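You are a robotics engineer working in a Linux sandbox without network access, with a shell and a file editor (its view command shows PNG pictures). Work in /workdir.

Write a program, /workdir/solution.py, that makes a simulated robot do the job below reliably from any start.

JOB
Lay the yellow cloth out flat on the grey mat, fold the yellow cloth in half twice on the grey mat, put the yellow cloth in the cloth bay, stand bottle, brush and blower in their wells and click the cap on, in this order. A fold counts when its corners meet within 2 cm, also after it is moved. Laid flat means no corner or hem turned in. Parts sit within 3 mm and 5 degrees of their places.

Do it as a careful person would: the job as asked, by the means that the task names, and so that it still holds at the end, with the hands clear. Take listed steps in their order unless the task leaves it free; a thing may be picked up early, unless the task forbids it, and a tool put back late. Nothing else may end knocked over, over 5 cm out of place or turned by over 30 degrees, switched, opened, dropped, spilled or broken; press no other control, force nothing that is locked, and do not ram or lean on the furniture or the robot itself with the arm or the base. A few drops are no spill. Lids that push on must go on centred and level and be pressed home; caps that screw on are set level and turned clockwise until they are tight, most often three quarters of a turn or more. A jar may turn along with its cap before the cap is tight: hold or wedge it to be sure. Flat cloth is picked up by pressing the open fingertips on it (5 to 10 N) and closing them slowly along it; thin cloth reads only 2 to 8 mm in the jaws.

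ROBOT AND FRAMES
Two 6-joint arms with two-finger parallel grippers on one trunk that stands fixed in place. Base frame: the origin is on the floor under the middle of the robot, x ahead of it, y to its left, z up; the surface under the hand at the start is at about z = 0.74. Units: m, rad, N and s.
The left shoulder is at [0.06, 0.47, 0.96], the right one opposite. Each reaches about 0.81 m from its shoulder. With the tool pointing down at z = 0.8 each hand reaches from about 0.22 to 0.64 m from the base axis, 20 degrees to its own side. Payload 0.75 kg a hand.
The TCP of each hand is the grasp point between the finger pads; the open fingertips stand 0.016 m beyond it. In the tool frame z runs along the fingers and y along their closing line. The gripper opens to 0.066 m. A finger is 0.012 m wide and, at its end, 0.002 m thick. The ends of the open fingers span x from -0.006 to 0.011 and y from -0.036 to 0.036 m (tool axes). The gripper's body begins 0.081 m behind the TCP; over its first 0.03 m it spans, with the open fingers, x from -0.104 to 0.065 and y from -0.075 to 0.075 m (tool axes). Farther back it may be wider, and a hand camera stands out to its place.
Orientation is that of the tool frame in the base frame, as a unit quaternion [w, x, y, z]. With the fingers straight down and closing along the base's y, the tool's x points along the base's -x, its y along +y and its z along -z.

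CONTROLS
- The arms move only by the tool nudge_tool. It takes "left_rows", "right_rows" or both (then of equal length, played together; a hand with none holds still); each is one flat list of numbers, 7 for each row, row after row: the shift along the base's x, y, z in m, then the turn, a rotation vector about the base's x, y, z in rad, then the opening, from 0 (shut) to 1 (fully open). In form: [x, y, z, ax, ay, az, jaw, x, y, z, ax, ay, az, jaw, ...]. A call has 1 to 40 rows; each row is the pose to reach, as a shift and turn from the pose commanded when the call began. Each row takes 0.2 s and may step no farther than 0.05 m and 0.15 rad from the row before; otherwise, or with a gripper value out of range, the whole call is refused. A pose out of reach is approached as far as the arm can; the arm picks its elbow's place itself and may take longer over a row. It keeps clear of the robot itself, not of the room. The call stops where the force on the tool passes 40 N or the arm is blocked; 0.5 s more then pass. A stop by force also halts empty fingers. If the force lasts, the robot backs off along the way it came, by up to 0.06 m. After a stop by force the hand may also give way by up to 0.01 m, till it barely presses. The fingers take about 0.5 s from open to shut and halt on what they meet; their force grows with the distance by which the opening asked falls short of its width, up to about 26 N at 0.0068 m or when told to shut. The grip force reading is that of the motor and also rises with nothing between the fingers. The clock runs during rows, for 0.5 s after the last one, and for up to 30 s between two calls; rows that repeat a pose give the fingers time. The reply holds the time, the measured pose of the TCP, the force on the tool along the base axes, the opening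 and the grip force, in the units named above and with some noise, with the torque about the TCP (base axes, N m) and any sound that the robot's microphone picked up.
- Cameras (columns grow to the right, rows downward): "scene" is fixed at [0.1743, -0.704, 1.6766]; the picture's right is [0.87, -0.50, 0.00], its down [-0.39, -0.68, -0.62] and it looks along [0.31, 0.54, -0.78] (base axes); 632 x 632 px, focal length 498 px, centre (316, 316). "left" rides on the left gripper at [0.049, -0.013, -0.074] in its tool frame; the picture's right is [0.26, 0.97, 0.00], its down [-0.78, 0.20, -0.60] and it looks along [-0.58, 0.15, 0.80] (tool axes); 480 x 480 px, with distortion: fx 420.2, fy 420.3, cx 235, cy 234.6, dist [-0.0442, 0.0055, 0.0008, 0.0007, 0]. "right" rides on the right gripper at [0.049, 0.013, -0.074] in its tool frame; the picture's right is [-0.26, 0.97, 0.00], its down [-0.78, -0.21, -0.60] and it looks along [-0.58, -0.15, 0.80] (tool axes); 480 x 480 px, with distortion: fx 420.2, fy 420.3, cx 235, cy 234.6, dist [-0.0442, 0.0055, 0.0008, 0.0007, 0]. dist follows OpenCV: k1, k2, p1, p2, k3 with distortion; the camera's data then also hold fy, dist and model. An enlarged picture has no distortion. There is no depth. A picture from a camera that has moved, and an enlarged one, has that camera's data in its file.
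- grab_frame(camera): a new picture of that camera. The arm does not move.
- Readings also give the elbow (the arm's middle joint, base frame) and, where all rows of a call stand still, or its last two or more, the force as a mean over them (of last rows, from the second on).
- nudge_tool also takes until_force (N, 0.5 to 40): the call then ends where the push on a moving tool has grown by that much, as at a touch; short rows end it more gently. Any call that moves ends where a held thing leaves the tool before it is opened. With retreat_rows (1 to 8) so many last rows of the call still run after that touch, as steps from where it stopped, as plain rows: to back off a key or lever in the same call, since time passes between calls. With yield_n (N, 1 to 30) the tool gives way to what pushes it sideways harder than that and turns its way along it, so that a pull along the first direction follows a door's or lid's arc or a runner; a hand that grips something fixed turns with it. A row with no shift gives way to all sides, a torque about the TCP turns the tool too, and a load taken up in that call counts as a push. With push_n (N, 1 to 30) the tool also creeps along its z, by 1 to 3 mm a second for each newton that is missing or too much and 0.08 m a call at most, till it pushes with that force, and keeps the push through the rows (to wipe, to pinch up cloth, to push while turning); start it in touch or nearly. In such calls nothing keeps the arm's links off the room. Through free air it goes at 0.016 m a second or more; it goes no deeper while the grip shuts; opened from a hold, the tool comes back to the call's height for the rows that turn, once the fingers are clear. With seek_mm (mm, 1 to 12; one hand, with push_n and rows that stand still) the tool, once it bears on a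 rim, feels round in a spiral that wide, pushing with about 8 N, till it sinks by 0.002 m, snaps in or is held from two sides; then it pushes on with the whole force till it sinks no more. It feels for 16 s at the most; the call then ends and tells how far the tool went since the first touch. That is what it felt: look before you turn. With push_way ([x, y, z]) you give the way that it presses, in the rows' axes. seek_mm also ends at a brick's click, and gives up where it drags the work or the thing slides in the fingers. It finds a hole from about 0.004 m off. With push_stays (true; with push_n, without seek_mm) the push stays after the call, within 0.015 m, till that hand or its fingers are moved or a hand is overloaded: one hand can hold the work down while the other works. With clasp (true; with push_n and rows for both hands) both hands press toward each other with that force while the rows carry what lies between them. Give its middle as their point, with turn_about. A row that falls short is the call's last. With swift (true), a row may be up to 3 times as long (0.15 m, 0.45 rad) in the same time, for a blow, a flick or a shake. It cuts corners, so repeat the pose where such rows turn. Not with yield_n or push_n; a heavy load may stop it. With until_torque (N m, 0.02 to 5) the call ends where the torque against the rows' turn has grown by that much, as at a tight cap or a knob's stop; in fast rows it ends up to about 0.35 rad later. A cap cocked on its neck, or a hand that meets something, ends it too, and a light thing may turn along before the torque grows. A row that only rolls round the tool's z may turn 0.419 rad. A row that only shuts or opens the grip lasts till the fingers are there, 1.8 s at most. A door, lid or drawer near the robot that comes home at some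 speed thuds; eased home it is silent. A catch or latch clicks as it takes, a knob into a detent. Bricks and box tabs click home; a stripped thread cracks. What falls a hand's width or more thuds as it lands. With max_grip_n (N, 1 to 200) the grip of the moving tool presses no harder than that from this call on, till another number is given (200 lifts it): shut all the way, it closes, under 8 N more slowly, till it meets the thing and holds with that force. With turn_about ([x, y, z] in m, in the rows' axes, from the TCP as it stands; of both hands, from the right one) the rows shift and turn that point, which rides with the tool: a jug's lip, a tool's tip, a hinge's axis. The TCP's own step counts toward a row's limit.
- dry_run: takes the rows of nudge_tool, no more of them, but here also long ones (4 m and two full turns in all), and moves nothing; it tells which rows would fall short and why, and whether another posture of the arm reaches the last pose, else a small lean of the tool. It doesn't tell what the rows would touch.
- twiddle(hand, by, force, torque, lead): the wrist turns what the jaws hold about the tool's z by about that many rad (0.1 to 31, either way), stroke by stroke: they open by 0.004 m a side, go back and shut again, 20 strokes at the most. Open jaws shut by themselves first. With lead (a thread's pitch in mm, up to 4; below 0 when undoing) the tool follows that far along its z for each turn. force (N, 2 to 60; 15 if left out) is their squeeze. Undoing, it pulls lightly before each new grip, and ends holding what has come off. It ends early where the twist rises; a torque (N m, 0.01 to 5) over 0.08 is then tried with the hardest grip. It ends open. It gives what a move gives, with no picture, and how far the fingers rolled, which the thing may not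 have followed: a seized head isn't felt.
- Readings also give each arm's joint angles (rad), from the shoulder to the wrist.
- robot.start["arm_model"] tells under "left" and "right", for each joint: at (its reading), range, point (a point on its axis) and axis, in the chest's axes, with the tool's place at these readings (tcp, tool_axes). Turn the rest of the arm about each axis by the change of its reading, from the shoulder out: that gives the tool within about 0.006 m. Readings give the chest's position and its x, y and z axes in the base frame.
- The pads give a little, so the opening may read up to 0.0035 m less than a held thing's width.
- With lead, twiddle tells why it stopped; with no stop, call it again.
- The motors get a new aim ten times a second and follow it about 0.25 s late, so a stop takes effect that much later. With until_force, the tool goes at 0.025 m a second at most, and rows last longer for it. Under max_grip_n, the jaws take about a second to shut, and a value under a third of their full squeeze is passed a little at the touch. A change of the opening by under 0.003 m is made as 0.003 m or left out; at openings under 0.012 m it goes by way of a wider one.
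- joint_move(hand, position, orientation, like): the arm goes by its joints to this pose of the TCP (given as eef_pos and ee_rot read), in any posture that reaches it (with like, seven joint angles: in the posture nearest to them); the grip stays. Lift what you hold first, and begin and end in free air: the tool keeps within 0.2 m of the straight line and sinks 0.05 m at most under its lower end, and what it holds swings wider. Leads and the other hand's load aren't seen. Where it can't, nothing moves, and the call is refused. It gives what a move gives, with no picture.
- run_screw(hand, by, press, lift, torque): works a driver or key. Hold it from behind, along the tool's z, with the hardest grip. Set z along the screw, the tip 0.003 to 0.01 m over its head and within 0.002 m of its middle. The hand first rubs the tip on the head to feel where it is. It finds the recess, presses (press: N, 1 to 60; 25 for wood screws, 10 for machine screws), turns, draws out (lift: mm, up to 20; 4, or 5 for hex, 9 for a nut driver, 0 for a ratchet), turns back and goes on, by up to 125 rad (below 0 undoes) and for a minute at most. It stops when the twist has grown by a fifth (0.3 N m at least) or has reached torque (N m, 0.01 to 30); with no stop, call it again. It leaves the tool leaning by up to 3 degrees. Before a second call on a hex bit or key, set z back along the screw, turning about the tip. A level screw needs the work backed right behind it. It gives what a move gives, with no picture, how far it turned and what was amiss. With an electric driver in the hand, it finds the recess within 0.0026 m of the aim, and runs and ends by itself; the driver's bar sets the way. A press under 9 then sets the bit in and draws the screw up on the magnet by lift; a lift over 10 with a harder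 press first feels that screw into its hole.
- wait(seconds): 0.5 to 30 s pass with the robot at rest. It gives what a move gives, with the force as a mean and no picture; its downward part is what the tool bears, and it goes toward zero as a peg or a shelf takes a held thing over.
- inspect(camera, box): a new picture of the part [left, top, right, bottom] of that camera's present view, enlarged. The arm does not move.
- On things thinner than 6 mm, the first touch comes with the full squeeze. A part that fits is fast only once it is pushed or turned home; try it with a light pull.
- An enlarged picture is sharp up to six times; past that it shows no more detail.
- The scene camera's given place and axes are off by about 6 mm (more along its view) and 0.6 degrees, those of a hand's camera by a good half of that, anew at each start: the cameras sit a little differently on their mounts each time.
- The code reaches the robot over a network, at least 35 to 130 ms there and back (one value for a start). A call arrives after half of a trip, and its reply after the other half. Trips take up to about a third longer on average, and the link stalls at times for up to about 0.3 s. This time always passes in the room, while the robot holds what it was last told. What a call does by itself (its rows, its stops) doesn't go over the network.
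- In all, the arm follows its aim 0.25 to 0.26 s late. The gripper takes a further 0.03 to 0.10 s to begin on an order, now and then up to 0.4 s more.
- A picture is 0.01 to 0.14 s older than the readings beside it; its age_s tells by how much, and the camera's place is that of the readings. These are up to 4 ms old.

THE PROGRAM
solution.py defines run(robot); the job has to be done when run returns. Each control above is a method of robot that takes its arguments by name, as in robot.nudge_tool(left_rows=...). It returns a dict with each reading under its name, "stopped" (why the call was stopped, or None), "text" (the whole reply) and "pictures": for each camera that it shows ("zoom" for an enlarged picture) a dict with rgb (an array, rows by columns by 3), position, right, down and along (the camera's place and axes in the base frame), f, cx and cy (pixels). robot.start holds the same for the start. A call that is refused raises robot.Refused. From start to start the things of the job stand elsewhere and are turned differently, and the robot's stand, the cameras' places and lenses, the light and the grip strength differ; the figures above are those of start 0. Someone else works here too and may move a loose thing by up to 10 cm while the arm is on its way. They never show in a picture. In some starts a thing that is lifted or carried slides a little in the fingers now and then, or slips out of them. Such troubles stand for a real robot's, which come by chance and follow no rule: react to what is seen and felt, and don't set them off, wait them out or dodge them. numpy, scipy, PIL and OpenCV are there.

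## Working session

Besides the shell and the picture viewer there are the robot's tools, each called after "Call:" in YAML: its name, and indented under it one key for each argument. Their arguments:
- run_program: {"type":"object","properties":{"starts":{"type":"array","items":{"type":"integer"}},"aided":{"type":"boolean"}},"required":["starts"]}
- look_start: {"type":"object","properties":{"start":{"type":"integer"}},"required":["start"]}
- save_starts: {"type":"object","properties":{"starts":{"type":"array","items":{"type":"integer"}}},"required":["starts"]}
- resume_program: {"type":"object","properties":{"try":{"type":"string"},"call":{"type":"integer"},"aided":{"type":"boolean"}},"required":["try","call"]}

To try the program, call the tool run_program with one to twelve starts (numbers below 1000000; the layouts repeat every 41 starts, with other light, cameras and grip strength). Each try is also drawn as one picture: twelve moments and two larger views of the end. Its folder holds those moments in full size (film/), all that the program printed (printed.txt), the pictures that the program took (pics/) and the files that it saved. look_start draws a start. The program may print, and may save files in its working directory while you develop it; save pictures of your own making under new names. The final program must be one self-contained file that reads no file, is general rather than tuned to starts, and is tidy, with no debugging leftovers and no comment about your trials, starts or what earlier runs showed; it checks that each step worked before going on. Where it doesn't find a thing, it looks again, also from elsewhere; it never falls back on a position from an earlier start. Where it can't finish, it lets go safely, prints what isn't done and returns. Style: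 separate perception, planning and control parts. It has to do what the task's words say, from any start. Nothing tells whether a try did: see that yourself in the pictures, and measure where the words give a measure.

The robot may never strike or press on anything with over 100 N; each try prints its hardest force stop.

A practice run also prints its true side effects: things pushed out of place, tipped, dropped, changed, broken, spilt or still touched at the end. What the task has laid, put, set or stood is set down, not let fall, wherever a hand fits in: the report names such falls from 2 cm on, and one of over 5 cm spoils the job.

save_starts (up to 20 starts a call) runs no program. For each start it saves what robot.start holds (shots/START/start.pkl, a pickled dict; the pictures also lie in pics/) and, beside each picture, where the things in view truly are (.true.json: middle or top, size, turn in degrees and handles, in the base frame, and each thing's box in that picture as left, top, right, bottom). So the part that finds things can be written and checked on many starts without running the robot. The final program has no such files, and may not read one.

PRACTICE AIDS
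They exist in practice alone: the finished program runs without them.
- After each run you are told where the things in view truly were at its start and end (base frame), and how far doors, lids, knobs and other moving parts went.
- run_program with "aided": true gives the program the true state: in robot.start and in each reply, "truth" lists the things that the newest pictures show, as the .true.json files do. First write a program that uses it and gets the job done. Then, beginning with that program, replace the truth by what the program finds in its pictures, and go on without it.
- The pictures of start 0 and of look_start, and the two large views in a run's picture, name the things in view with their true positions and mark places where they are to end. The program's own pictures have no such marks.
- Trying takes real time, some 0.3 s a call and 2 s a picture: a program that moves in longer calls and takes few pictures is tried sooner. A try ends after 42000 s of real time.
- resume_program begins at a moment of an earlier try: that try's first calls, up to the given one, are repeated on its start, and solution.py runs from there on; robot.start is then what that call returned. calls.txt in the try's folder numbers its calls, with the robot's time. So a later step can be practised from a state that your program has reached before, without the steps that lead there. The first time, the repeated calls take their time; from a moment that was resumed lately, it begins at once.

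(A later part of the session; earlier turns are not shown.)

```bash
cd /workdir; cat src/l_plan_cloth.py
```

```text
# ======================================================================================================
# Planning: holding and laying the cloth
# ======================================================================================================
LEANS = np.array([LEVEL] + [size * heading(k * np.pi / 6) for size in np.arange(0.08, 1.15, 0.08) for k in range(12)])
STROKE_REACH = 0.675  # from a shoulder, of fingertips on the table


class Hold:
    """Where the fingertips are, the bearing that the hand faces, and the level vector that its fingers lean to."""

    def __init__(self, tip, facing, lean=LEVEL):
        self.tip, self.facing, self.lean = np.asarray(tip, float), facing, lean
        turn = rot_exp(np.cross(lean, UP)) @ tool_turn(facing)
        self.pose = Pose(self.tip - turn @ TIP, turn)

    @staticmethod
    def of(hand, pose):
        level = at_height(pose.r[:, 2], 0)
        lean = unit(level) * np.arctan2(norm(level), -pose.r[2, 2])
        home = bearing(pose.p - SHOULDER[hand])
        facing = bearing(-rot_exp(np.cross(UP, lean)) @ pose.r[:, 0])
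        return Hold(pose(TIP), home + wrap(facing - home), lean)

    def at(self, tip, lean=None):
        return Hold(tip, self.facing, self.lean if lean is None else lean)

    def towards(self, other, t):
        return Hold(*(a + t * (b - a) for a, b in zip((self.tip, self.facing, self.lean), (other.tip, other.facing, other.lean))))


def plan_pinch(room, hand, point, facing, slop=0.0, turn=0.0, joints=None, both_ways=True):
    """A hold with both fingertips level at the point, and its cost; None if there is none.

    The hand faces `facing` or its opposite within `slop`, and must be able to turn by `turn` afterwards."""
    home, options = bearing(point - SHOULDER[hand]), []
    for flip in (0, np.pi) if both_ways else (0,):
        for off in 0.15 * np.arange(-int(slop / 0.15), int(slop / 0.15) + 1):
            roll = wrap(facing + flip + off - home)
            twist = 0.12 * (abs(roll) + abs(roll + turn)) + 2 * max(0, abs(roll) - 2.2, abs(roll + turn) - 2.2)
            options += [(2 * abs(off) + abs(tilt) + twist, home + roll, tilt) for tilt in np.arange(-0.6, 0.85, 0.1)]
    for cost, facing, tilt in sorted(options):
        hold = Hold(point, facing, tilt * heading(facing))
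        if all(room.admits(hand, pose, 0.045, 0.008, joints) is not None for pose in (hold.pose, hover_over(hold))):
            return hold, cost
    return None


def hover_over(hold):
    return hold.pose.shifted(-0.05 * hold.pose.r[:, 2])


def plan_tip_pinch(room, hand, tip, turn=0.0, joints=None):
    """Pinch a tip from its two sides: a ridge that runs out to a corner does not curl it."""
    return plan_pinch(room, hand, tip.point - tip.depth * tip.out, bearing(tip.out), 0.95, turn, joints)


def plan_fold_pinches(room, points, turn, flips=(0, np.pi)):
    """Holds at two points that close across the line between them, leaned apart as far as the arms need."""
    inward = {hand: SIDE[hand] * unit(points["left"] - points["right"]) for hand in HANDS}
    options = {hand: [] for hand in HANDS}
    for hand, point in points.items():
        home = bearing(point - SHOULDER[hand])
        for roll in (wrap(bearing(inward[hand]) + flip - home) for flip in flips):
            twist = 0.12 * (abs(roll) + abs(roll + turn)) + 2 * max(0, abs(roll) - 2.4, abs(roll + turn) - 2.2)
            for lean in np.arange(-0.2, 0.95, 0.1):
                hold = Hold(point, home + roll, lean * inward[hand])
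                ends = [room.admits(hand, pose, 0.04, 0.008) for pose in (hold.pose, hover_over(hold))]
                if all(q is not None for q in ends):
                    options[hand].append((twist + (2 if hand == "left" else 1) * (abs(lean) + lean ** 2), hold, ends[0]))
    for left, right in sorted(product(*options.values()), key=lambda pair: pair[0][0] + pair[1][0]):
        if room.arms_apart({"left": left[2], "right": right[2]}) >= ARM_GAP + 0.015:
            return {"left": left[1], "right": right[1]}
    raise Failed("the cloth is out of reach")


def fold_holds(pinches, middle, way):
    """The two holds on a fold, moved together so that they lead it along `way` with their middle at a point."""
    line = pinches["left"].tip - pinches["right"].tip
    turn = wrap(bearing(np.cross(way, UP)) - bearing(line))
    return {hand: Hold(middle - SIDE[hand] * 0.503 * rot_z(turn) @ line, hold.facing + turn) for hand, hold in pinches.items()}


def clear_hold(room, hand, hold, last=LEVEL, joints=None):
    """The hold, leaned no more than reach and clearance need; with the added lean and the joint readings."""
    for extra in LEANS[np.argsort(norm(LEANS) + 0.5 * norm(LEANS - last))]:
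        leaned = hold.at(hold.tip, hold.lean + extra)
        q = room.admits(hand, leaned.pose, 0.022, 0.008, joints)
        if q is not None:
            return leaned, extra, q
    raise Failed(f"the {hand} hand cannot hold the cloth there")


def blend(first, last, t):
    """Holds on the way between two stages; two hands swing round their middle."""
    holds = {hand: first[hand].towards(hold, t) for hand, hold in last.items()}
    if len(holds) == 1:
        return holds
    a, b, now = (at_height(stage["left"].tip - stage["right"].tip, 0) for stage in (first, last, holds))
    line = heading(bearing(a) + t * wrap(bearing(b) - bearing(a))) * ((1 - t) * norm(a) + t * norm(b))
    return {hand: hold.at(hold.tip - SIDE[hand] * (line - now) / 2) for hand, hold in holds.items()}


def plan_carry(room, joints, stages):
    """Poses that take the hands from their joint readings through stages of holds."""
    last = {hand: Hold.of(hand, room.calibration.arm[hand].tool(joints[hand])) for hand in stages[0]}
    poses, extras = {hand: [] for hand in last}, {hand: LEVEL for hand in last}
    for stage in stages:
        steps = 1 + int(max(max(norm(hold.tip - last[hand].tip) / 0.04, abs(hold.facing - last[hand].facing) / 0.25)
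                            for hand, hold in stage.items()))
        for t in np.arange(1, steps + 1) / steps:
            holds = blend(last, stage, t)
            middle = np.mean([hold.tip for hold in holds.values()], 0)
            for apart in np.arange(0, 0.9, 0.12):
                found = {hand: clear_hold(room, hand, hold.at(hold.tip, hold.lean + apart * unit(at_height(middle - hold.tip, 0))),
                                          extras[hand], joints if len(holds) == 1 else None) for hand, hold in holds.items()}
                if len(holds) == 1 or room.arms_apart({hand: found[hand][2] for hand in HANDS}) >= ARM_GAP:
                    break
            for hand, (hold, extras[hand], _) in found.items():
                poses[hand].append(hold.pose)
        last = stage
    return poses


def lay_stages(ends, way, length, travel, trail, fullness=1.6):
    """Stages that lay cloth, hanging `length` below the fingertips, along `way` and keep it taut meanwhile.

    Towards the end the fingers lean back at the cloth by `trail`."""
    angles = np.linspace(0, np.pi / 2, 9)
    curve = [(0.0, 1 + 0.03 / length)] + [(0.06 + 0.94 * np.sin(a) ** (2 / fullness), abs(np.cos(a)) ** (2 / fullness)) for a in angles]
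    return [{hand: end.at(end.tip - travel * (1 - along) * way + high * length * UP, end.lean - trail * max(0, 1 - high) * way)
             for hand, end in ends.items()} for along, high in curve]


def can_hold(room, holds):
    try:
        return all(clear_hold(room, hand, hold) for hand, hold in holds.items())
    except Failed:
        return False


def edge_turn(tips):
    """The turn that brings the edge between the hands' tips across the robot."""
    return wrap(np.pi / 2 - bearing(tips["left"].point - tips["right"].point))


def freshness(tip, worn, turned=False):
    """Corners that were just held are pleated, or folded if the cloth was turned over, and better left to hang."""
    return 1.0 if all(norm(tip.point - point) > 0.06 for point in worn) else 0.3 if turned else 0.75 if tip.square else 0.45


def edge_candidates(outline, worn, turned):
    """Pairs of tips, each with how likely they end one edge of the cloth and are good to hold."""
    pairs = []
    for a, b in permutations(outline.tips, 2):
        edge, span = outline.between(a, b), norm(b.point - a.point)
        if (0.23 if outline.area < 0.45 * CLOTH_SIDE ** 2 else 0.17) < span < 0.345 and len(edge) * outline.CELL < 1.5 * span:
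            bulge = np.abs((edge - a.point) @ np.cross(unit(b.point - a.point), UP)).max()
            ends = np.prod([tip.score * (1 + 0.3 * tip.square) * freshness(tip, worn, turned) for tip in (a, b)])
            pairs.append((ends * np.clip((span - 0.05) / 0.24, 0, 1) * np.exp(-(bulge / 0.055) ** 2), a, b))
    return [pair for pair in pairs if pair[0] > 0.07]


def first_corner(room, outline, worn):
    """By hand, the tip to draw a heap out by. Of an untouched heap, the tip that sticks out most at its near side."""
    options = []
    for tip, hand in product(outline.tips, HANDS):
        plan = plan_tip_pinch(room, hand, tip)
        if plan and worn:
            options.append((tip.score * freshness(tip, worn) * np.exp(-0.3 * plan[1]) * (1.3 if hand == "right" else 1), hand, tip))
        elif plan:
            sticks_out = (tip.point - outline.centre) @ heading(2.8)
            options.append((np.sqrt(tip.score) * np.exp(sticks_out / 0.04) * (1.3 if hand == "left" else 1), hand, tip))
    if not options:
        raise Failed("no corner of the cloth is in reach")
    _, hand, tip = max(options, key=lambda option: option[0])
    return {hand: tip}


def second_corner(room, outline, held, joints, hung):
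    """The tip for the left hand, while the right holds cloth that trails from it; or None.

    The end of the near hem is preferred. Once the cloth has hung, its farthest point is a corner for certain."""
    held, options = at_height(held, TABLE), []
    farthest = outline.tip_near(outline.points[norm(outline.points - held).argmax()])
    for tip in outline.tips + [farthest] if hung else [outline.tip_towards(heading(2.65))]:
        apart = norm(tip.point - held)
        plan = apart > 0.13 and plan_tip_pinch(room, "left", tip, 0.0, joints)
        if plan:
            worth = np.sqrt(tip.score) * np.exp(-(max(0, apart - 0.27) / 0.06) ** 2) * np.interp((tip.point - held)[0], [0.04, 0.12], [1, 0.35])
            options.append(((max(worth, 0.55) if tip is farthest or not hung else worth) * np.exp(-0.3 * plan[1]), tip))
    return max((option for option in options if option[0] > 0.03), key=lambda option: option[0], default=(0, None))[1]


def apex_candidates(outline, ends):
    """With two opposite corners lying at `ends`: each of them with the point that lies farthest off their line."""
    offsets = (outline.points - ends[0]) @ np.cross(unit(ends[1] - ends[0]), UP)
    ends = [outline.tip_near(end) for end in ends]
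    apexes = [outline.tip_near(outline.points[k]) for k in (offsets.argmin(), offsets.argmax()) if abs(offsets[k]) > 0.06]
    return [(abs(offsets[apex.index]) * (0.5 + apex.score) * (0.5 + end.score), apex, end)
            for apex in apexes for end in ends if 0.15 < norm(apex.point - end.point) < 0.345]


def leads_ahead(left, right, centre):
    """Whether the edge between two points is the cloth's far one, once it is turned across the robot."""
    return np.cross(left - right, centre - right)[2] > 0


def choose_pair(room, candidates, centre):
    """The best of the pairs of tips that the hands can take, by hand; or None. A near edge gives the longer lays."""
    best = (0.0, None)
    for quality, a, b in sorted(candidates, key=lambda pair: -pair[0]):
        for tips in ({"left": a, "right": b}, {"left": b, "right": a}):
            turn = edge_turn(tips)
            worth = quality * (0.62 if leads_ahead(tips["left"].point, tips["right"].point, centre) else 1)
            if abs(turn) < 2.0 and worth > best[0]:
                plans = [plan_tip_pinch(room, hand, tip, turn) for hand, tip in tips.items()]
                if None not in plans and room.arms_apart({hand: room.calibration.arm[hand].joints(plan[0].pose)
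                                                          for hand, plan in zip(tips, plans)}) > ARM_GAP:
                    value = worth * np.exp(-0.12 * (abs(turn) + plans[0][1] + plans[1][1]))
                    best = max(best, (value, tips), key=lambda option: option[0])
    return best[1]


def side_candidates(outline, square, worn, turned):
    """The ends of each side of a cloth that lies about square, with how good they are to hold."""
    tips = [outline.tip_near(outline.points[norm(outline.points - corner).argmin()]) for corner in square.corners]
    worth = [np.exp(-norm(tip.point - corner) / 0.03 - min(lack, 0.025) / 0.03) * freshness(tip, worn, turned)
             for tip, corner, lack in zip(tips, square.corners, square.lack[::16])]
    return [(worth[k - 1] * worth[k], tips[k - 1], tips[k]) for k in range(4)]


def plan_stroke(room, hand, points, lean=LEVEL, turn=0.0):
    """Holds for the shut fingertips at the points of a stroke, leaned about as asked and turning on the way; or None."""
    home, holds = bearing(points[0] - SHOULDER[hand]), []
    facings = home + wrap(bearing(points[-1] - points[0]) + np.pi / 2 - home, np.pi) + turn * np.linspace(-0.5, 0.5, len(points))
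    order = 1 if norm(points[0] - SHOULDER[hand]) > norm(points[-1] - SHOULDER[hand]) else -1  # the far end first
    for point, facing in list(zip(points, facings))[::order]:
        options = (Hold(point, facing, other) for other in lean + LEANS[norm(LEANS + lean) < 0.9])
        holds.append(next((hold for hold in options if all(room.admits(hand, pose, 0.0, 0.005) is not None
                                                           for pose in (hold.pose, hover_over(hold)))), None))
        if holds[-1] is None:
            return None
        lean = holds[-1].lean
    return holds[::order]


def plan_strokes(room, choices, turn=0.0):
    """For each hand, the stroke through the first of its lists of points that it reaches."""
    strokes = {hand: next(filter(None, (plan_stroke(room, hand, points, LEVEL, turn) for points in lists)), None)
               for hand, lists in choices.items()}
    if None in strokes.values() or any(room.arms_apart({hand: room.calibration.arm[hand].joints(hold.pose)
                                                        for hand, hold in zip(strokes, holds)}) < ARM_GAP for holds in zip(*strokes.values())):
        raise Failed("the cloth is out of reach")
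    return strokes


def plan_pin(room, hand, points, leaning):
    """A hold for the shut fingertips to keep the cloth down with, at the first of the points in reach; or None."""
    strokes = (plan_stroke(room, hand, [point, point + 1e-4 * LEFTWARD], leaning) for point in points)
    return next((stroke[0] for stroke in strokes if stroke), None)


def stroke_start(outline, square, corner):
    """Where a fingertip has a firm hold on the cloth beside a corner."""
    return outline.points[norm(outline.points - square.corners[corner]).argmin()] - 0.028 * square.outward(16 * corner)


def plan_drag(room, outline, square, middle):
    """Strokes beside the two leading corners that draw the cloth ahead or back, until it lies squared up at `middle`."""
    mat, way, choices = room.calibration.mat, np.sign((middle - square.pose.p)[0]), {}
    for hand, corner in zip(HANDS, (2, 1) if way > 0 else (3, 0)):
        start = stroke_start(outline, square, corner)
        end = middle + mat.r @ ([way * CLOTH_SIDE / 2, -SIDE[hand] * (CLOTH_SIDE / 2 + 0.001), 0] + square.pose.r.T @ (start - square.corners[corner]))
        choices[hand] = [np.array([start, end]) - way * inset * AHEAD for inset in np.arange(0, 0.06, 0.006)]
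    return plan_strokes(room, choices)


def plan_swing(room, outline, edge):
    """Strokes that turn the cloth, by a quarter turn at most, so that the side at the point `edge` faces the robot.

    Gives also the motion of the cloth, which ends where both hands reach it."""
    mat, centre = room.calibration.mat, Pose(at_height(outline.centre, TABLE), np.eye(3))
    turn = np.clip(wrap(np.pi - bearing(edge - centre.p)), -np.pi / 2, np.pi / 2)
    shift = np.array([min(mat.p[0] - 0.005, room_ahead(room, (-0.2, 0.2), 0.21)), -0.03, TABLE]) - centre.p
    motions = [Pose(centre.p + t * shift, rot_z(t * turn)) @ centre.inv() for t in np.linspace(0, 1, 6)]
    inner, choices = outline.inner(0.02), {}
    for hand in HANDS:
        outward = inner @ heading(-SIDE[hand] * np.pi / 2 - turn / 2)
        outmost = inner[(outward - 5 * np.maximum(0, norm((inner - SHOULDER[hand])[:, :2]) - STROKE_REACH)).argmax()]
        arcs = (np.array([motion(outmost + share * (centre.p - outmost)) for motion in motions]) for share in np.arange(0, 0.6, 0.08))
        choices[hand] = [arc for arc in arcs if arc[:, 0].min() > mat.p[0] - MAT_HALF]
    return plan_strokes(room, choices, turn), motions[-1]


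def plan_sweep(room, square, place):
    """A hand and its holds, open along the diagonal, from behind a corner that is turned in to its tip; or None."""
    corner, out = square.rim[place], square.outward(place)
    length = np.clip(2 * square.lack[place] + 0.016, 0.052, 0.1)
    for hand, inset in product(HANDS if corner[1] > square.pose.p[1] else HANDS[::-1], (0.03, 0.036)):
        plan = plan_pinch(room, hand, corner - inset * out, bearing(out) + np.pi / 2, 0.3)
        if plan:
            first = plan[0].at(plan[0].tip - length * out)
            if all(room.admits(hand, pose, 0.035, 0.008) is not None for pose in (first.pose, hover_over(first))):
                return hand, first, plan[0]
    return None


def plan_unskew(room, outline, square, skew):
    """Strokes that draw two opposite corners apart, so far as to take this much skew out of the cloth."""
    length, choices = CLOTH_SIDE * abs(skew) / np.sqrt(8), {}
    for hand, corner in zip(HANDS, (3, 1) if skew > 0 else (2, 0)):
        start, out = stroke_start(outline, square, corner), square.outward(16 * corner)
        choices[hand] = [np.array([start, start + length * out]) - inset * AHEAD for inset in np.arange(0, 0.08, 0.008)]
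    return plan_strokes(room, choices)


def plan_strip_drag(room, strip):
    """Strokes at both ends of the strip that draw it to its place; None if it lies near enough to that."""
    lies = Pose(strip.centre, np.column_stack([strip.ahead, strip.across, UP]))
    place = Pose(strip_place(room) + 0.0625 * LEFTWARD, np.eye(3))
    if max(norm(lies(end) - place(end)) for end in np.outer([-0.15, 0.15], AHEAD)) < 0.03:
        return None
    side = np.sign((place.p - lies.p)[1])
    return plan_strokes(room, {hand: [[frame([SIDE[hand] * 0.125, side * out, 0]) for frame in (lies, place)] for out in (0.05, 0.025, 0.0)]
                               for hand in HANDS})


class Clamp:
    """A hand that comes from the side, for a grip on the cloth's two faces.

    The fingers lean by `lean` to the bearing `azimuth`; with `roll` at a quarter turn, one is over the other."""

    def __init__(self, tip, azimuth, lean, roll):
        self.tip, self.azimuth, self.lean, self.roll = tip, azimuth, lean, roll
        self.pose = Hold(tip, azimuth + roll, lean * heading(azimuth)).pose

    @staticmethod
    def of(hand, pose):
        hold = Hold.of(hand, pose)
        return Clamp(hold.tip, bearing(hold.lean), norm(hold.lean), wrap(hold.facing - bearing(hold.lean)))


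class Scoop:
    """The way of a clamp's lower fingertip in under an edge, near the end of a strip that runs along `way`."""

    def __init__(self, edge, inward, way, opening, depth, lean=0.8, slant=0.15):
        self.edge, self.inward, self.way, self.opening, self.depth = edge, inward, way, opening, depth
        self.lean, self.slant, self.along = lean, slant, np.cos(slant) * inward - np.sin(slant) * way

    def pose(self, depth, height):
        """With the lower fingertip so far inside the edge, and so high over the table."""
        upper = np.cos(self.lean) * self.along + np.sin(self.lean) * UP
        tip = at_height(self.edge + depth * self.inward, TABLE + height) + (self.opening / 2 + 0.002) * upper
        return Clamp(tip, bearing(self.along), self.lean, np.sign(np.cross(self.inward, self.way)[2]) * np.pi / 2).pose

    @property
    def hover(self):
        return self.pose(-0.025, 0.035)


def plan_scoop(room, hand, slants, *place):
    """The scoop with the first slant and lean that the arm can make."""
    for slant, lean in product(slants, (0.8, 0.7)):
        scoop = Scoop(*place, lean, slant)
        if all(room.admits(hand, pose, scoop.opening, 0.0) is not None
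               for pose in (scoop.pose(-0.016, 0.003), scoop.pose(scoop.depth, 0.003), scoop.hover)):
            return scoop
    raise Failed("the cloth's edge is out of reach")


def plan_lean_over(room, hand, tip, scoop):
    """The pose of a clamp like that of a scoop, with its fingertips at a point; leaned as far as the arm can."""
    for lean, slant in product((0.8, 0.7, 0.6), (0.0, 0.15, -0.15, 0.3, -0.3)):
        pose = Clamp(tip, bearing(np.cos(slant) * scoop.inward - np.sin(slant) * scoop.way), lean,
                     np.sign(np.cross(scoop.inward, scoop.way)[2]) * np.pi / 2).pose
        if room.admits(hand, pose, 0.004, 0.0) is not None:
            return pose
    raise Failed("the cloth's edge is out of reach")


def flip_poses(first, last, count=16):
    """Poses on a high arc from one clamp to another, rolling over on the way."""
    poses = []
    for t in np.arange(1, count + 1) / count:
        cosine, sine = np.cos(np.pi * t), abs(np.sin(np.pi * t))
        along, high = 0.5 - 0.5 * np.sign(cosine) * abs(cosine) ** 1.54, sine ** 1.54
        rolled = 0.5 + 0.5 * np.sign(2 * t - 1) * abs(2 * t - 1) ** 1.3
        poses.append(Clamp(first.tip + along * (last.tip - first.tip) + (0.5 * high * norm(last.tip - first.tip) + 0.006 * sine) * UP,
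                           first.azimuth + along * wrap(last.azimuth - first.azimuth),
                           first.lean + t * (last.lean - first.lean) + 0.3 * high, first.roll + rolled * (last.roll - first.roll)).pose)
    return poses


def plan_flip(room, hand, q, tip, scoop):
    """Poses that take a clamp from the joint readings q to `tip` and turn it over, as fully as the arm can; or None."""
    arm = room.calibration.arm[hand]
    first = Clamp.of(hand, arm.tool(q))
    options = product(np.arange(-0.1, 0.75, 0.1), (0.75, 0.85, 0.95, 1.05), np.arange(0, 0.75, 0.1))
    for slant, lean, short in sorted(options, key=lambda how: abs(how[0] - scoop.slant) + 0.5 * abs(how[1] - 0.85) + 0.8 * how[2]):
        last = Clamp(tip, bearing(np.cos(slant) * scoop.inward + np.sin(slant) * scoop.way), lean,
                     first.roll + np.sign(first.roll) * (np.pi - short))
        end = arm.joints(last.pose)
        if end is None or abs(end[5]) > 2.85 or arm.joints(last.pose.shifted(0.015 * unit(at_height(tip - SHOULDER[hand], 0)))) is None:
            continue
        if room.clearance(hand, end, 0.02) > 0.003:
            poses = flip_poses(first, last)
            path = straight_path(arm, q, poses)
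            if path is not None and min(room.clearance(hand, step, 0.003) for step in path[::2]) > 0:
                return poses
    return None


def plan_flips(room, joints, scoops, goal):
    """Poses that turn both clamps over, the left one to a goal; and how far the strip must first be drawn back for that."""
    arms, way, across = room.calibration.arm, scoops["right"].way, scoops["right"].inward
    tools = {hand: arms[hand].tool(joints[hand]) for hand in HANDS}
    line = tools["right"](TIP) - tools["left"](TIP)
    tips = {"left": at_height(goal, TABLE + 0.014),
            "right": at_height(goal + (line @ across + 0.002) * across - (line @ way) * way, TABLE + 0.022)}
    for back in np.arange(0, 0.04, 0.012):
        starts = {hand: arms[hand].joints(tools[hand].shifted(-back * way), joints[hand]) for hand in HANDS}
        flips = {hand: q is not None and plan_flip(room, hand, q, tips[hand] - back * way, scoops[hand]) for hand, q in starts.items()}
        if all(flips.values()):
            return back, flips
    raise Failed("the strip's far end is out of reach")


def plan_edge_pinch(room, hand, edge, inward, opening):
    """A hold with one fingertip on the table before a thick edge, and the other on top of the cloth."""
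    home = bearing(edge - SHOULDER[hand])
    facing = home + wrap(bearing(inward) + np.pi / 2 - home, np.pi)
    for tilt in sorted(np.arange(-0.5, 0.7, 0.1), key=abs):
        hold = Hold(edge + (opening / 2 - 0.008) * inward + 0.003 * UP, facing, (0.02 + 0.006 / opening) * inward + tilt * heading(facing))
        if all(room.admits(hand, pose, opening, 0.005) is not None for pose in (hold.pose.shifted(0.03 * inward), hover_over(hold), hold.pose)):
            return hold
    raise Failed("the cloth's edge is out of reach")


def room_ahead(room, ys, gap):
    """How far ahead cloth may come at these places across the robot, with a gap to the leaflet."""
    normal, foot = room.leaflet.r[:, 0], room.leaflet.p
    return min(foot[0] - (gap + (y - foot[1]) * normal[1]) / normal[0] for y in ys)


def cloth_place(room, way):
    """The farthest (way 1) or nearest (-1) place for the flat cloth's middle: on the mat, and where both hands reach."""
    mat = room.calibration.mat
    y = mat.p[1] + np.clip(0.3 * (-0.055 - mat.p[1]), -0.022, 0.022)
    reached = SHOULDER["left"][0] + np.sqrt(0.69 ** 2 - (SHOULDER["left"][1] - y - CLOTH_SIDE / 2 + 0.02) ** 2) + 0.03
    far = min(mat.p[0] + 0.03, max(mat.p[0] - 0.022, reached - CLOTH_SIDE / 2),
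              room_ahead(room, y + CLOTH_SIDE / 2 * np.array([1, -1]), 0.018) - CLOTH_SIDE / 2)
    return np.array([max(far, mat.p[0] - 0.029) if way > 0 else mat.p[0] - 0.034, y, TABLE])


def lay_places(room, way, last):
    """Where the middle between the hands may end a lay along `way`, with the length of their way there; the best first.

    Only a lay that may be the `last` needs to end on the mat."""
    mat = room.calibration.mat
    if way[0] < 0:
        y, x = cloth_place(room, -1)[1] if last else -0.02, max(mat.p[0] - 0.185, 0.258)
        return [(np.array([x, y, 0]), min(0.34, room_ahead(room, (y - 0.15, y + 0.15), 0.01) - x))]
    y = np.clip(-0.04, mat.p[1] - 0.03, mat.p[1] + 0.045)
    return [(np.array([x, y, 0]), x - 0.262) for x in min(0.605, room_ahead(room, (y - 0.15, y + 0.15), 0.04)) - np.arange(0, 0.08, 0.015)]


def plan_draw(room, outline, square, wanted):
    """The way, the goal and the strokes of a draw: the wanted way if there is room and reach for it, else the other; or None.

    A draw back towards the robot may take the cloth off the mat, to be long enough for its faults."""
    for way, least in ((wanted, 0.012), (-wanted, 0.0)):
        goal = cloth_place(room, way)
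        if way < 0:
            goal[0] = max(min(goal[0], square.pose.p[0] - 0.01 - 2 * square.lack.max()), goal[0] - 0.028, 0.392)
        if way * (goal - square.pose.p)[0] > least:
            with suppress(Failed):
                return way, goal, plan_drag(room, outline, square, goal)
    return None


def strip_place(room):
    """Where the middle of the first fold is to lie, for the strip to be on the mat and both its ends in reach."""
    mat = room.calibration.mat
    y = min(-0.125, mat.p[1] + 0.048)
    x = min(0.44, room_ahead(room, (y, y + CLOTH_SIDE / 2), 0.035) - CLOTH_SIDE / 2)
    return np.array([max(x, mat.p[0] - 0.04, 0.405), y, TABLE])


def plan_shake(room, sheet, corner):
    """A hold for the right hand on top of folded cloth, as near to one of its corners as it can come."""
    inward = unit(sheet.centre - sheet.corners[corner])
    for inset in np.arange(0.035, 0.16, 0.01):
        point = sheet.corners[corner] + inset * inward
        in_bay = np.abs(room.case.inv()(point)[:2]).max() < BAY_HALF
        plan = plan_pinch(room, "right", at_height(point, (BAY_FLOOR if in_bay else TABLE) + 0.002), bearing(inward), 1.6)
        if plan:
            return plan[0]
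    raise Failed("the cloth is out of reach")


def stow_stages(room, hold, slant):
    """Stages that draw the folded cloth, closed corner first, over the case's wall and turn it square in the bay.

    Its closed edges meet the wall at an angle and ride up on it, and its open edges trail. `slant` is that of the clamp."""
    case = room.case
    start, passed = case.inv()(hold.tip), (max(room.leaflet.p[1] - LEAFLET_HALF, case.p[1] + BAY_HALF), hold.tip[1] + 0.1)
    far = np.clip(room_ahead(room, passed, 0.125) - case.p[0], 0.02, 0.055)
    way = [(0.45 * start[0] + 0.55 * far, 0.7 * start[1] + 0.042, -0.015, 1.15, 0.8), (far, 0.37 * start[1] + 0.088, -0.005, 1.55, 0.8),
           (far, 0.14, 0.012, 1.45, 0.75), (0.5 * far + 0.025, 0.06, 0.012, 1.35, 0.7), (0.012, 0.001, 0.008, 0.85, 0.6),
           (-0.051, -0.052, -0.012, 0.65, 0.4)]
    yaw, roll = bearing(case.r[:, 0]) + slant, hold.facing - bearing(hold.lean)
    return [{"right": Hold(case([x, y, CASE_TOP + z]), yaw + azimuth + roll, lean * heading(yaw + azimuth))} for x, y, z, azimuth, lean in way]
```

```bash
cd /workdir; sed -n 245,368p src/n_cloth.py
```

```text
    def stretch(self, middle, way):
        """Draw the two held corners apart until the cloth between them is taut. Gives their distance."""
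        self.carry([self.corner_holds(middle, way, max(0.2, min(self.span(), 0.27)), 0.1)])
        for _ in range(10):
            before = self.span()
            self.rig.grip({"left": 0.0}, 10, push_n=3, push_way=[0, 1, 0])
            if not all(self.grips(hand) for hand in HANDS):
                raise Failed("the cloth slipped out")
            if self.span() < before + 0.006 or self.span() > 0.35:
                break
        return self.span()

    def lay_anew(self, outline, square):
        """Lay the cloth by a pair of good corners. First it is turned if they are out of reach, or opened if it lies doubled."""
        if square is not None:
            pairs = side_candidates(outline, square, self.worn, self.turned)
        elif self.opposite:
            pairs = apex_candidates(outline, self.worn)
        elif self.worn and lies_doubled(outline):
            return self.shake_out(outline, (3 - self.shakes) % 4)
        else:
            pairs = edge_candidates(outline, self.worn, self.turned) if self.worn else []
        best, a, b = max(pairs, key=lambda pair: pair[0], default=(0, None, None))
        may_swing = pairs and outline.area > 0.4 * CLOTH_SIDE ** 2 and self.tried.swings < 2
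        tips = choose_pair(self.room, [pair for pair in pairs if pair[0] > 0.35 * best or not may_swing], outline.centre)
        if tips is None and may_swing:
            return self.swing(outline, (a.point + b.point) / 2)
        return self.spread_once(outline, tips, square is not None)

    def spread_once(self, outline, tips, lies_open):
        """Take two corners, let the cloth hang from them, and lay it down again, with each face up in turn.

        What is turned under comes on top when the cloth is turned over, and there it unrolls as it trails.
        Held by opposite corners, it is laid so that the other two show."""
        if tips is None:
            self.turned = self.opposite = False
            outline = self.take_from_heap(outline)
        else:
            self.pinch_tips(tips, edge_turn(tips))
        out = AHEAD if leads_ahead(self.rig.tip("left"), self.rig.tip("right"), outline.centre) else -AHEAD
        span, self.tried = 0.305 - sum(0.014 if tip.square else 0.022 for tip in (tips or {}).values()), Tidying()
        if not lies_open or tips is None or self.span() < span - 0.02:
            span = self.stretch(np.array([cloth_place(self.room, -1)[0], -0.02, 0]), out) - 0.008
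        self.opposite, self.lays = span > 0.297, self.lays + 1
        self.turned = not (self.turned or self.opposite)
        way = -AHEAD if self.opposite else -out if self.turned else out
        for end, travel in lay_places(self.room, way, not (self.turned or self.opposite)):
            ends = self.corner_holds(end, out, span - 0.006, 0.016 if self.turned else 0.006)
            if can_hold(self.room, ends):
                break
        self.lay(ends, way, 0.275 if self.turned else 0.285, travel, 0.3 * (way[0] < 0), 1.25, 0.15)
        self.worn = [end.tip + 0.01 * unit(way - SIDE[hand] * LEFTWARD) for hand, end in ends.items()]
        self.release(0.5)
        self.middle = at_height(end - 0.14 * way, TABLE)

    def stroke(self, strokes, speed=0.05):
        """Press the shut fingertips down and slide them along."""
        rig, shut = self.rig, {hand: 0.0 for hand in strokes}
        firsts, lasts = ({hand: holds[k] for hand, holds in strokes.items()} for k in (0, -1))
        self.approach(firsts, shut)
        self.touch(firsts, shut, 5.0)
        for ahead in (1, -1, -1):
            rig.glide({hand: [hold.at(at_height(hold.tip, rig.tip(hand)[2])).pose for hold in holds[ahead:]]
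                       for hand, holds in strokes.items()}, speed, push_n=5.0, push_way=[0, 0, -1])
            if all(norm((rig.tip(hand) - last.tip)[:2]) < 0.002 for hand, last in lasts.items()):
                break
        rig.glide({hand: [rig.tool(hand).shifted(0.015 * UP), hover_over(last)] for hand, last in lasts.items()}, 0.1)

    def swing(self, outline, edge):
        """Turn the cloth on the mat, for the side at the point `edge` to come within reach."""
        self.tried.swings += 1
        strokes, motion = plan_swing(self.room, outline, edge)
        self.stroke(strokes, 0.07)
        self.worn, self.middle = [motion(point) for point in self.worn], motion(outline.centre)

    def sweep(self, hand, first, last):
        """Push a corner that is turned in on top back out with a skimming finger, and bend its crease the other way."""
        rig, jaws = self.rig, {hand: 0.032 / JAW_SPAN}
        self.approach({hand: first}, jaws)
        rig.glide({hand: [first.pose.shifted(0.011 * UP)]}, 0.08)
        rig.settle({hand: first.pose.shifted(0.011 * UP)}, 0.002, 2)
        rig.glide({hand: [last.pose.shifted(0.011 * UP)]}, 0.05)
        rig.glide({hand: [last.pose]}, 0.04)
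        rig.grip(jaws, 3, push_n=6.0, push_way=[0, 0, -1])
        rig.grip({hand: 0.025 / JAW_SPAN}, 3)
        rig.shift({hand: [0.03 * UP, 0.02 * UP]}, 0.08)
        rig.withdraw([hand], 0.025)

    def sweep_corners(self, square, places):
        """Sweep those of these corners that are in reach and have not been swept. Gives whether there were any."""
        plans = {place: plan_sweep(self.room, square, place) for place in places if place not in self.tried.swept}
        for place, plan in plans.items():
            if plan:
                self.tried.swept.add(place)
                self.sweep(*plan)
        return any(plans.values())

    def on_mat(self, points):
        return np.abs(self.calibration.mat.inv()(points)[:, :2]).max() < MAT_HALF + 0.003

    def draw_over(self, outline, square, faults):
        """Draw the cloth over the mat so that its worst fault trails, or else the way that there is room and reach for.

        That pulls out its pleats, and unrolls what is turned under at its trailing end."""
        tried = self.tried
        worst = square.rim[max(faults, key=lambda place: square.lack[place])] if faults and tried.draws else LEVEL
        plan = plan_draw(self.room, outline, square, 1 if worst[0] < square.pose.p[0] else -1)
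        if plan is None:
            return self.lay_anew(outline, square)
        tried.way, goal, strokes = plan
        tried.draws += 1
        self.stroke(strokes)
        self.worn, self.middle = [point + goal - square.pose.p for point in self.worn], goal
        tried.trailed = {place: square.lack[place] for place in ((0, 48) if tried.way > 0 else (16, 32)) if place in faults}

    def tidy(self, outline, square):
        """The next step with cloth that lies about square. Gives whether it needs none."""
        tried, lack = self.tried, square.lack
        faults = square.faults(0.0083 + 0.0004 * np.clip(self.lays - 4, 0, 8))
        if self.turned:  # the corners that are to be held next must be open
            ears = [place for place in faults if place % 16 == 0 and 0.012 < lack[place] < 0.035 and square.support > 0.55
                    and all(norm(square.rim[place] - point) > 0.09 for point in self.worn)]
            self.sweep_corners(square, ears) or self.lay_anew(outline, square)
```

```bash
cd /workdir/dev; python f2stage.py 081 2>&1 | tail -40; cat jobs.py | wc -l
```

```text
081_329 F1 [-3,7,2][-2,7,7]       seen [5,2]     true   4   0 | first -34 -15 n 1 down  -8  -6 out  -6   2 max 15
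081_333 F1 [5,-1,3][1,5,3]        seen [7,3]     true   5   2 | first -45  -9 n 1 down -17  -3 out  -7   6 max 18
081_335 F1 [-1,3,2][0,4,10]       seen [3,1]     true   3   2 | first -41 -18 n 1 down -16 -14 out  -8   0 max 26
081_335 F1 [-12,30,2][-14,-2,-1]  seen [-12,9]   true  -4  -4 | first -28  -8 n 1 down -18   4 out -13  24 max 45
081_340 F1 [-24,57,11][-16,52,-1] seen [-15,6]   true  -8 -30 | first -15  -7 n 1 down  -8   1 out  -9  13 max 74
081_342 F1 [-1,3,3][-1,3,3]       seen [1,-1]    true   1  -4 | first -24 -11 n 1 down  -5  -6 out   3   7 max 11
081_344 F1 [-11,10,-2][-7,-4,8]   seen [-1,3]    true   2  -3 | first -30  -5 n 1 down -15   2 out  -9   8 max 23
081_349 F1 [0,5,1][2,-2,8]        seen [4,0]     true   3  -3 | first -38 -12 n 1 down -13 -10 out  -2   4 max 16
081_350 F1 [-1,3,4][2,-5,21]      seen [2,5]     true   0   0 | first -30 -15 n 1 down -11  -7 out -10   3 max 19
081_352 F1 [3,-2,8][2,6,9]        seen [2,5]     true   1   3 | first -34 -26 n 1 down  -9 -14 out  -1  -4 max 22
081_357 F1 [-1,0,4][-3,2,6]       seen [4,1]     true   3   1 | first -29 -12 n 1 down  -7  -6 out  -2   2 max 13
081_358 F1 [0,5,1][-4,5,1]        seen [4,4]     true   4   1 | first -39  -9 n 1 down -15  -2 out  -8   8 max 17
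081_362 F1 [-2,10,2][-4,3,6]      seen [-2,7]    true  -2   2 | first -27 -11 n 1 down  -5  -3 out   3   7 max 15
081 median [-30.  -11.  -11.   -6.   -7.5   6. ] mad [5.9 4.4 5.9 5.2 4.4 3.7]
145
```

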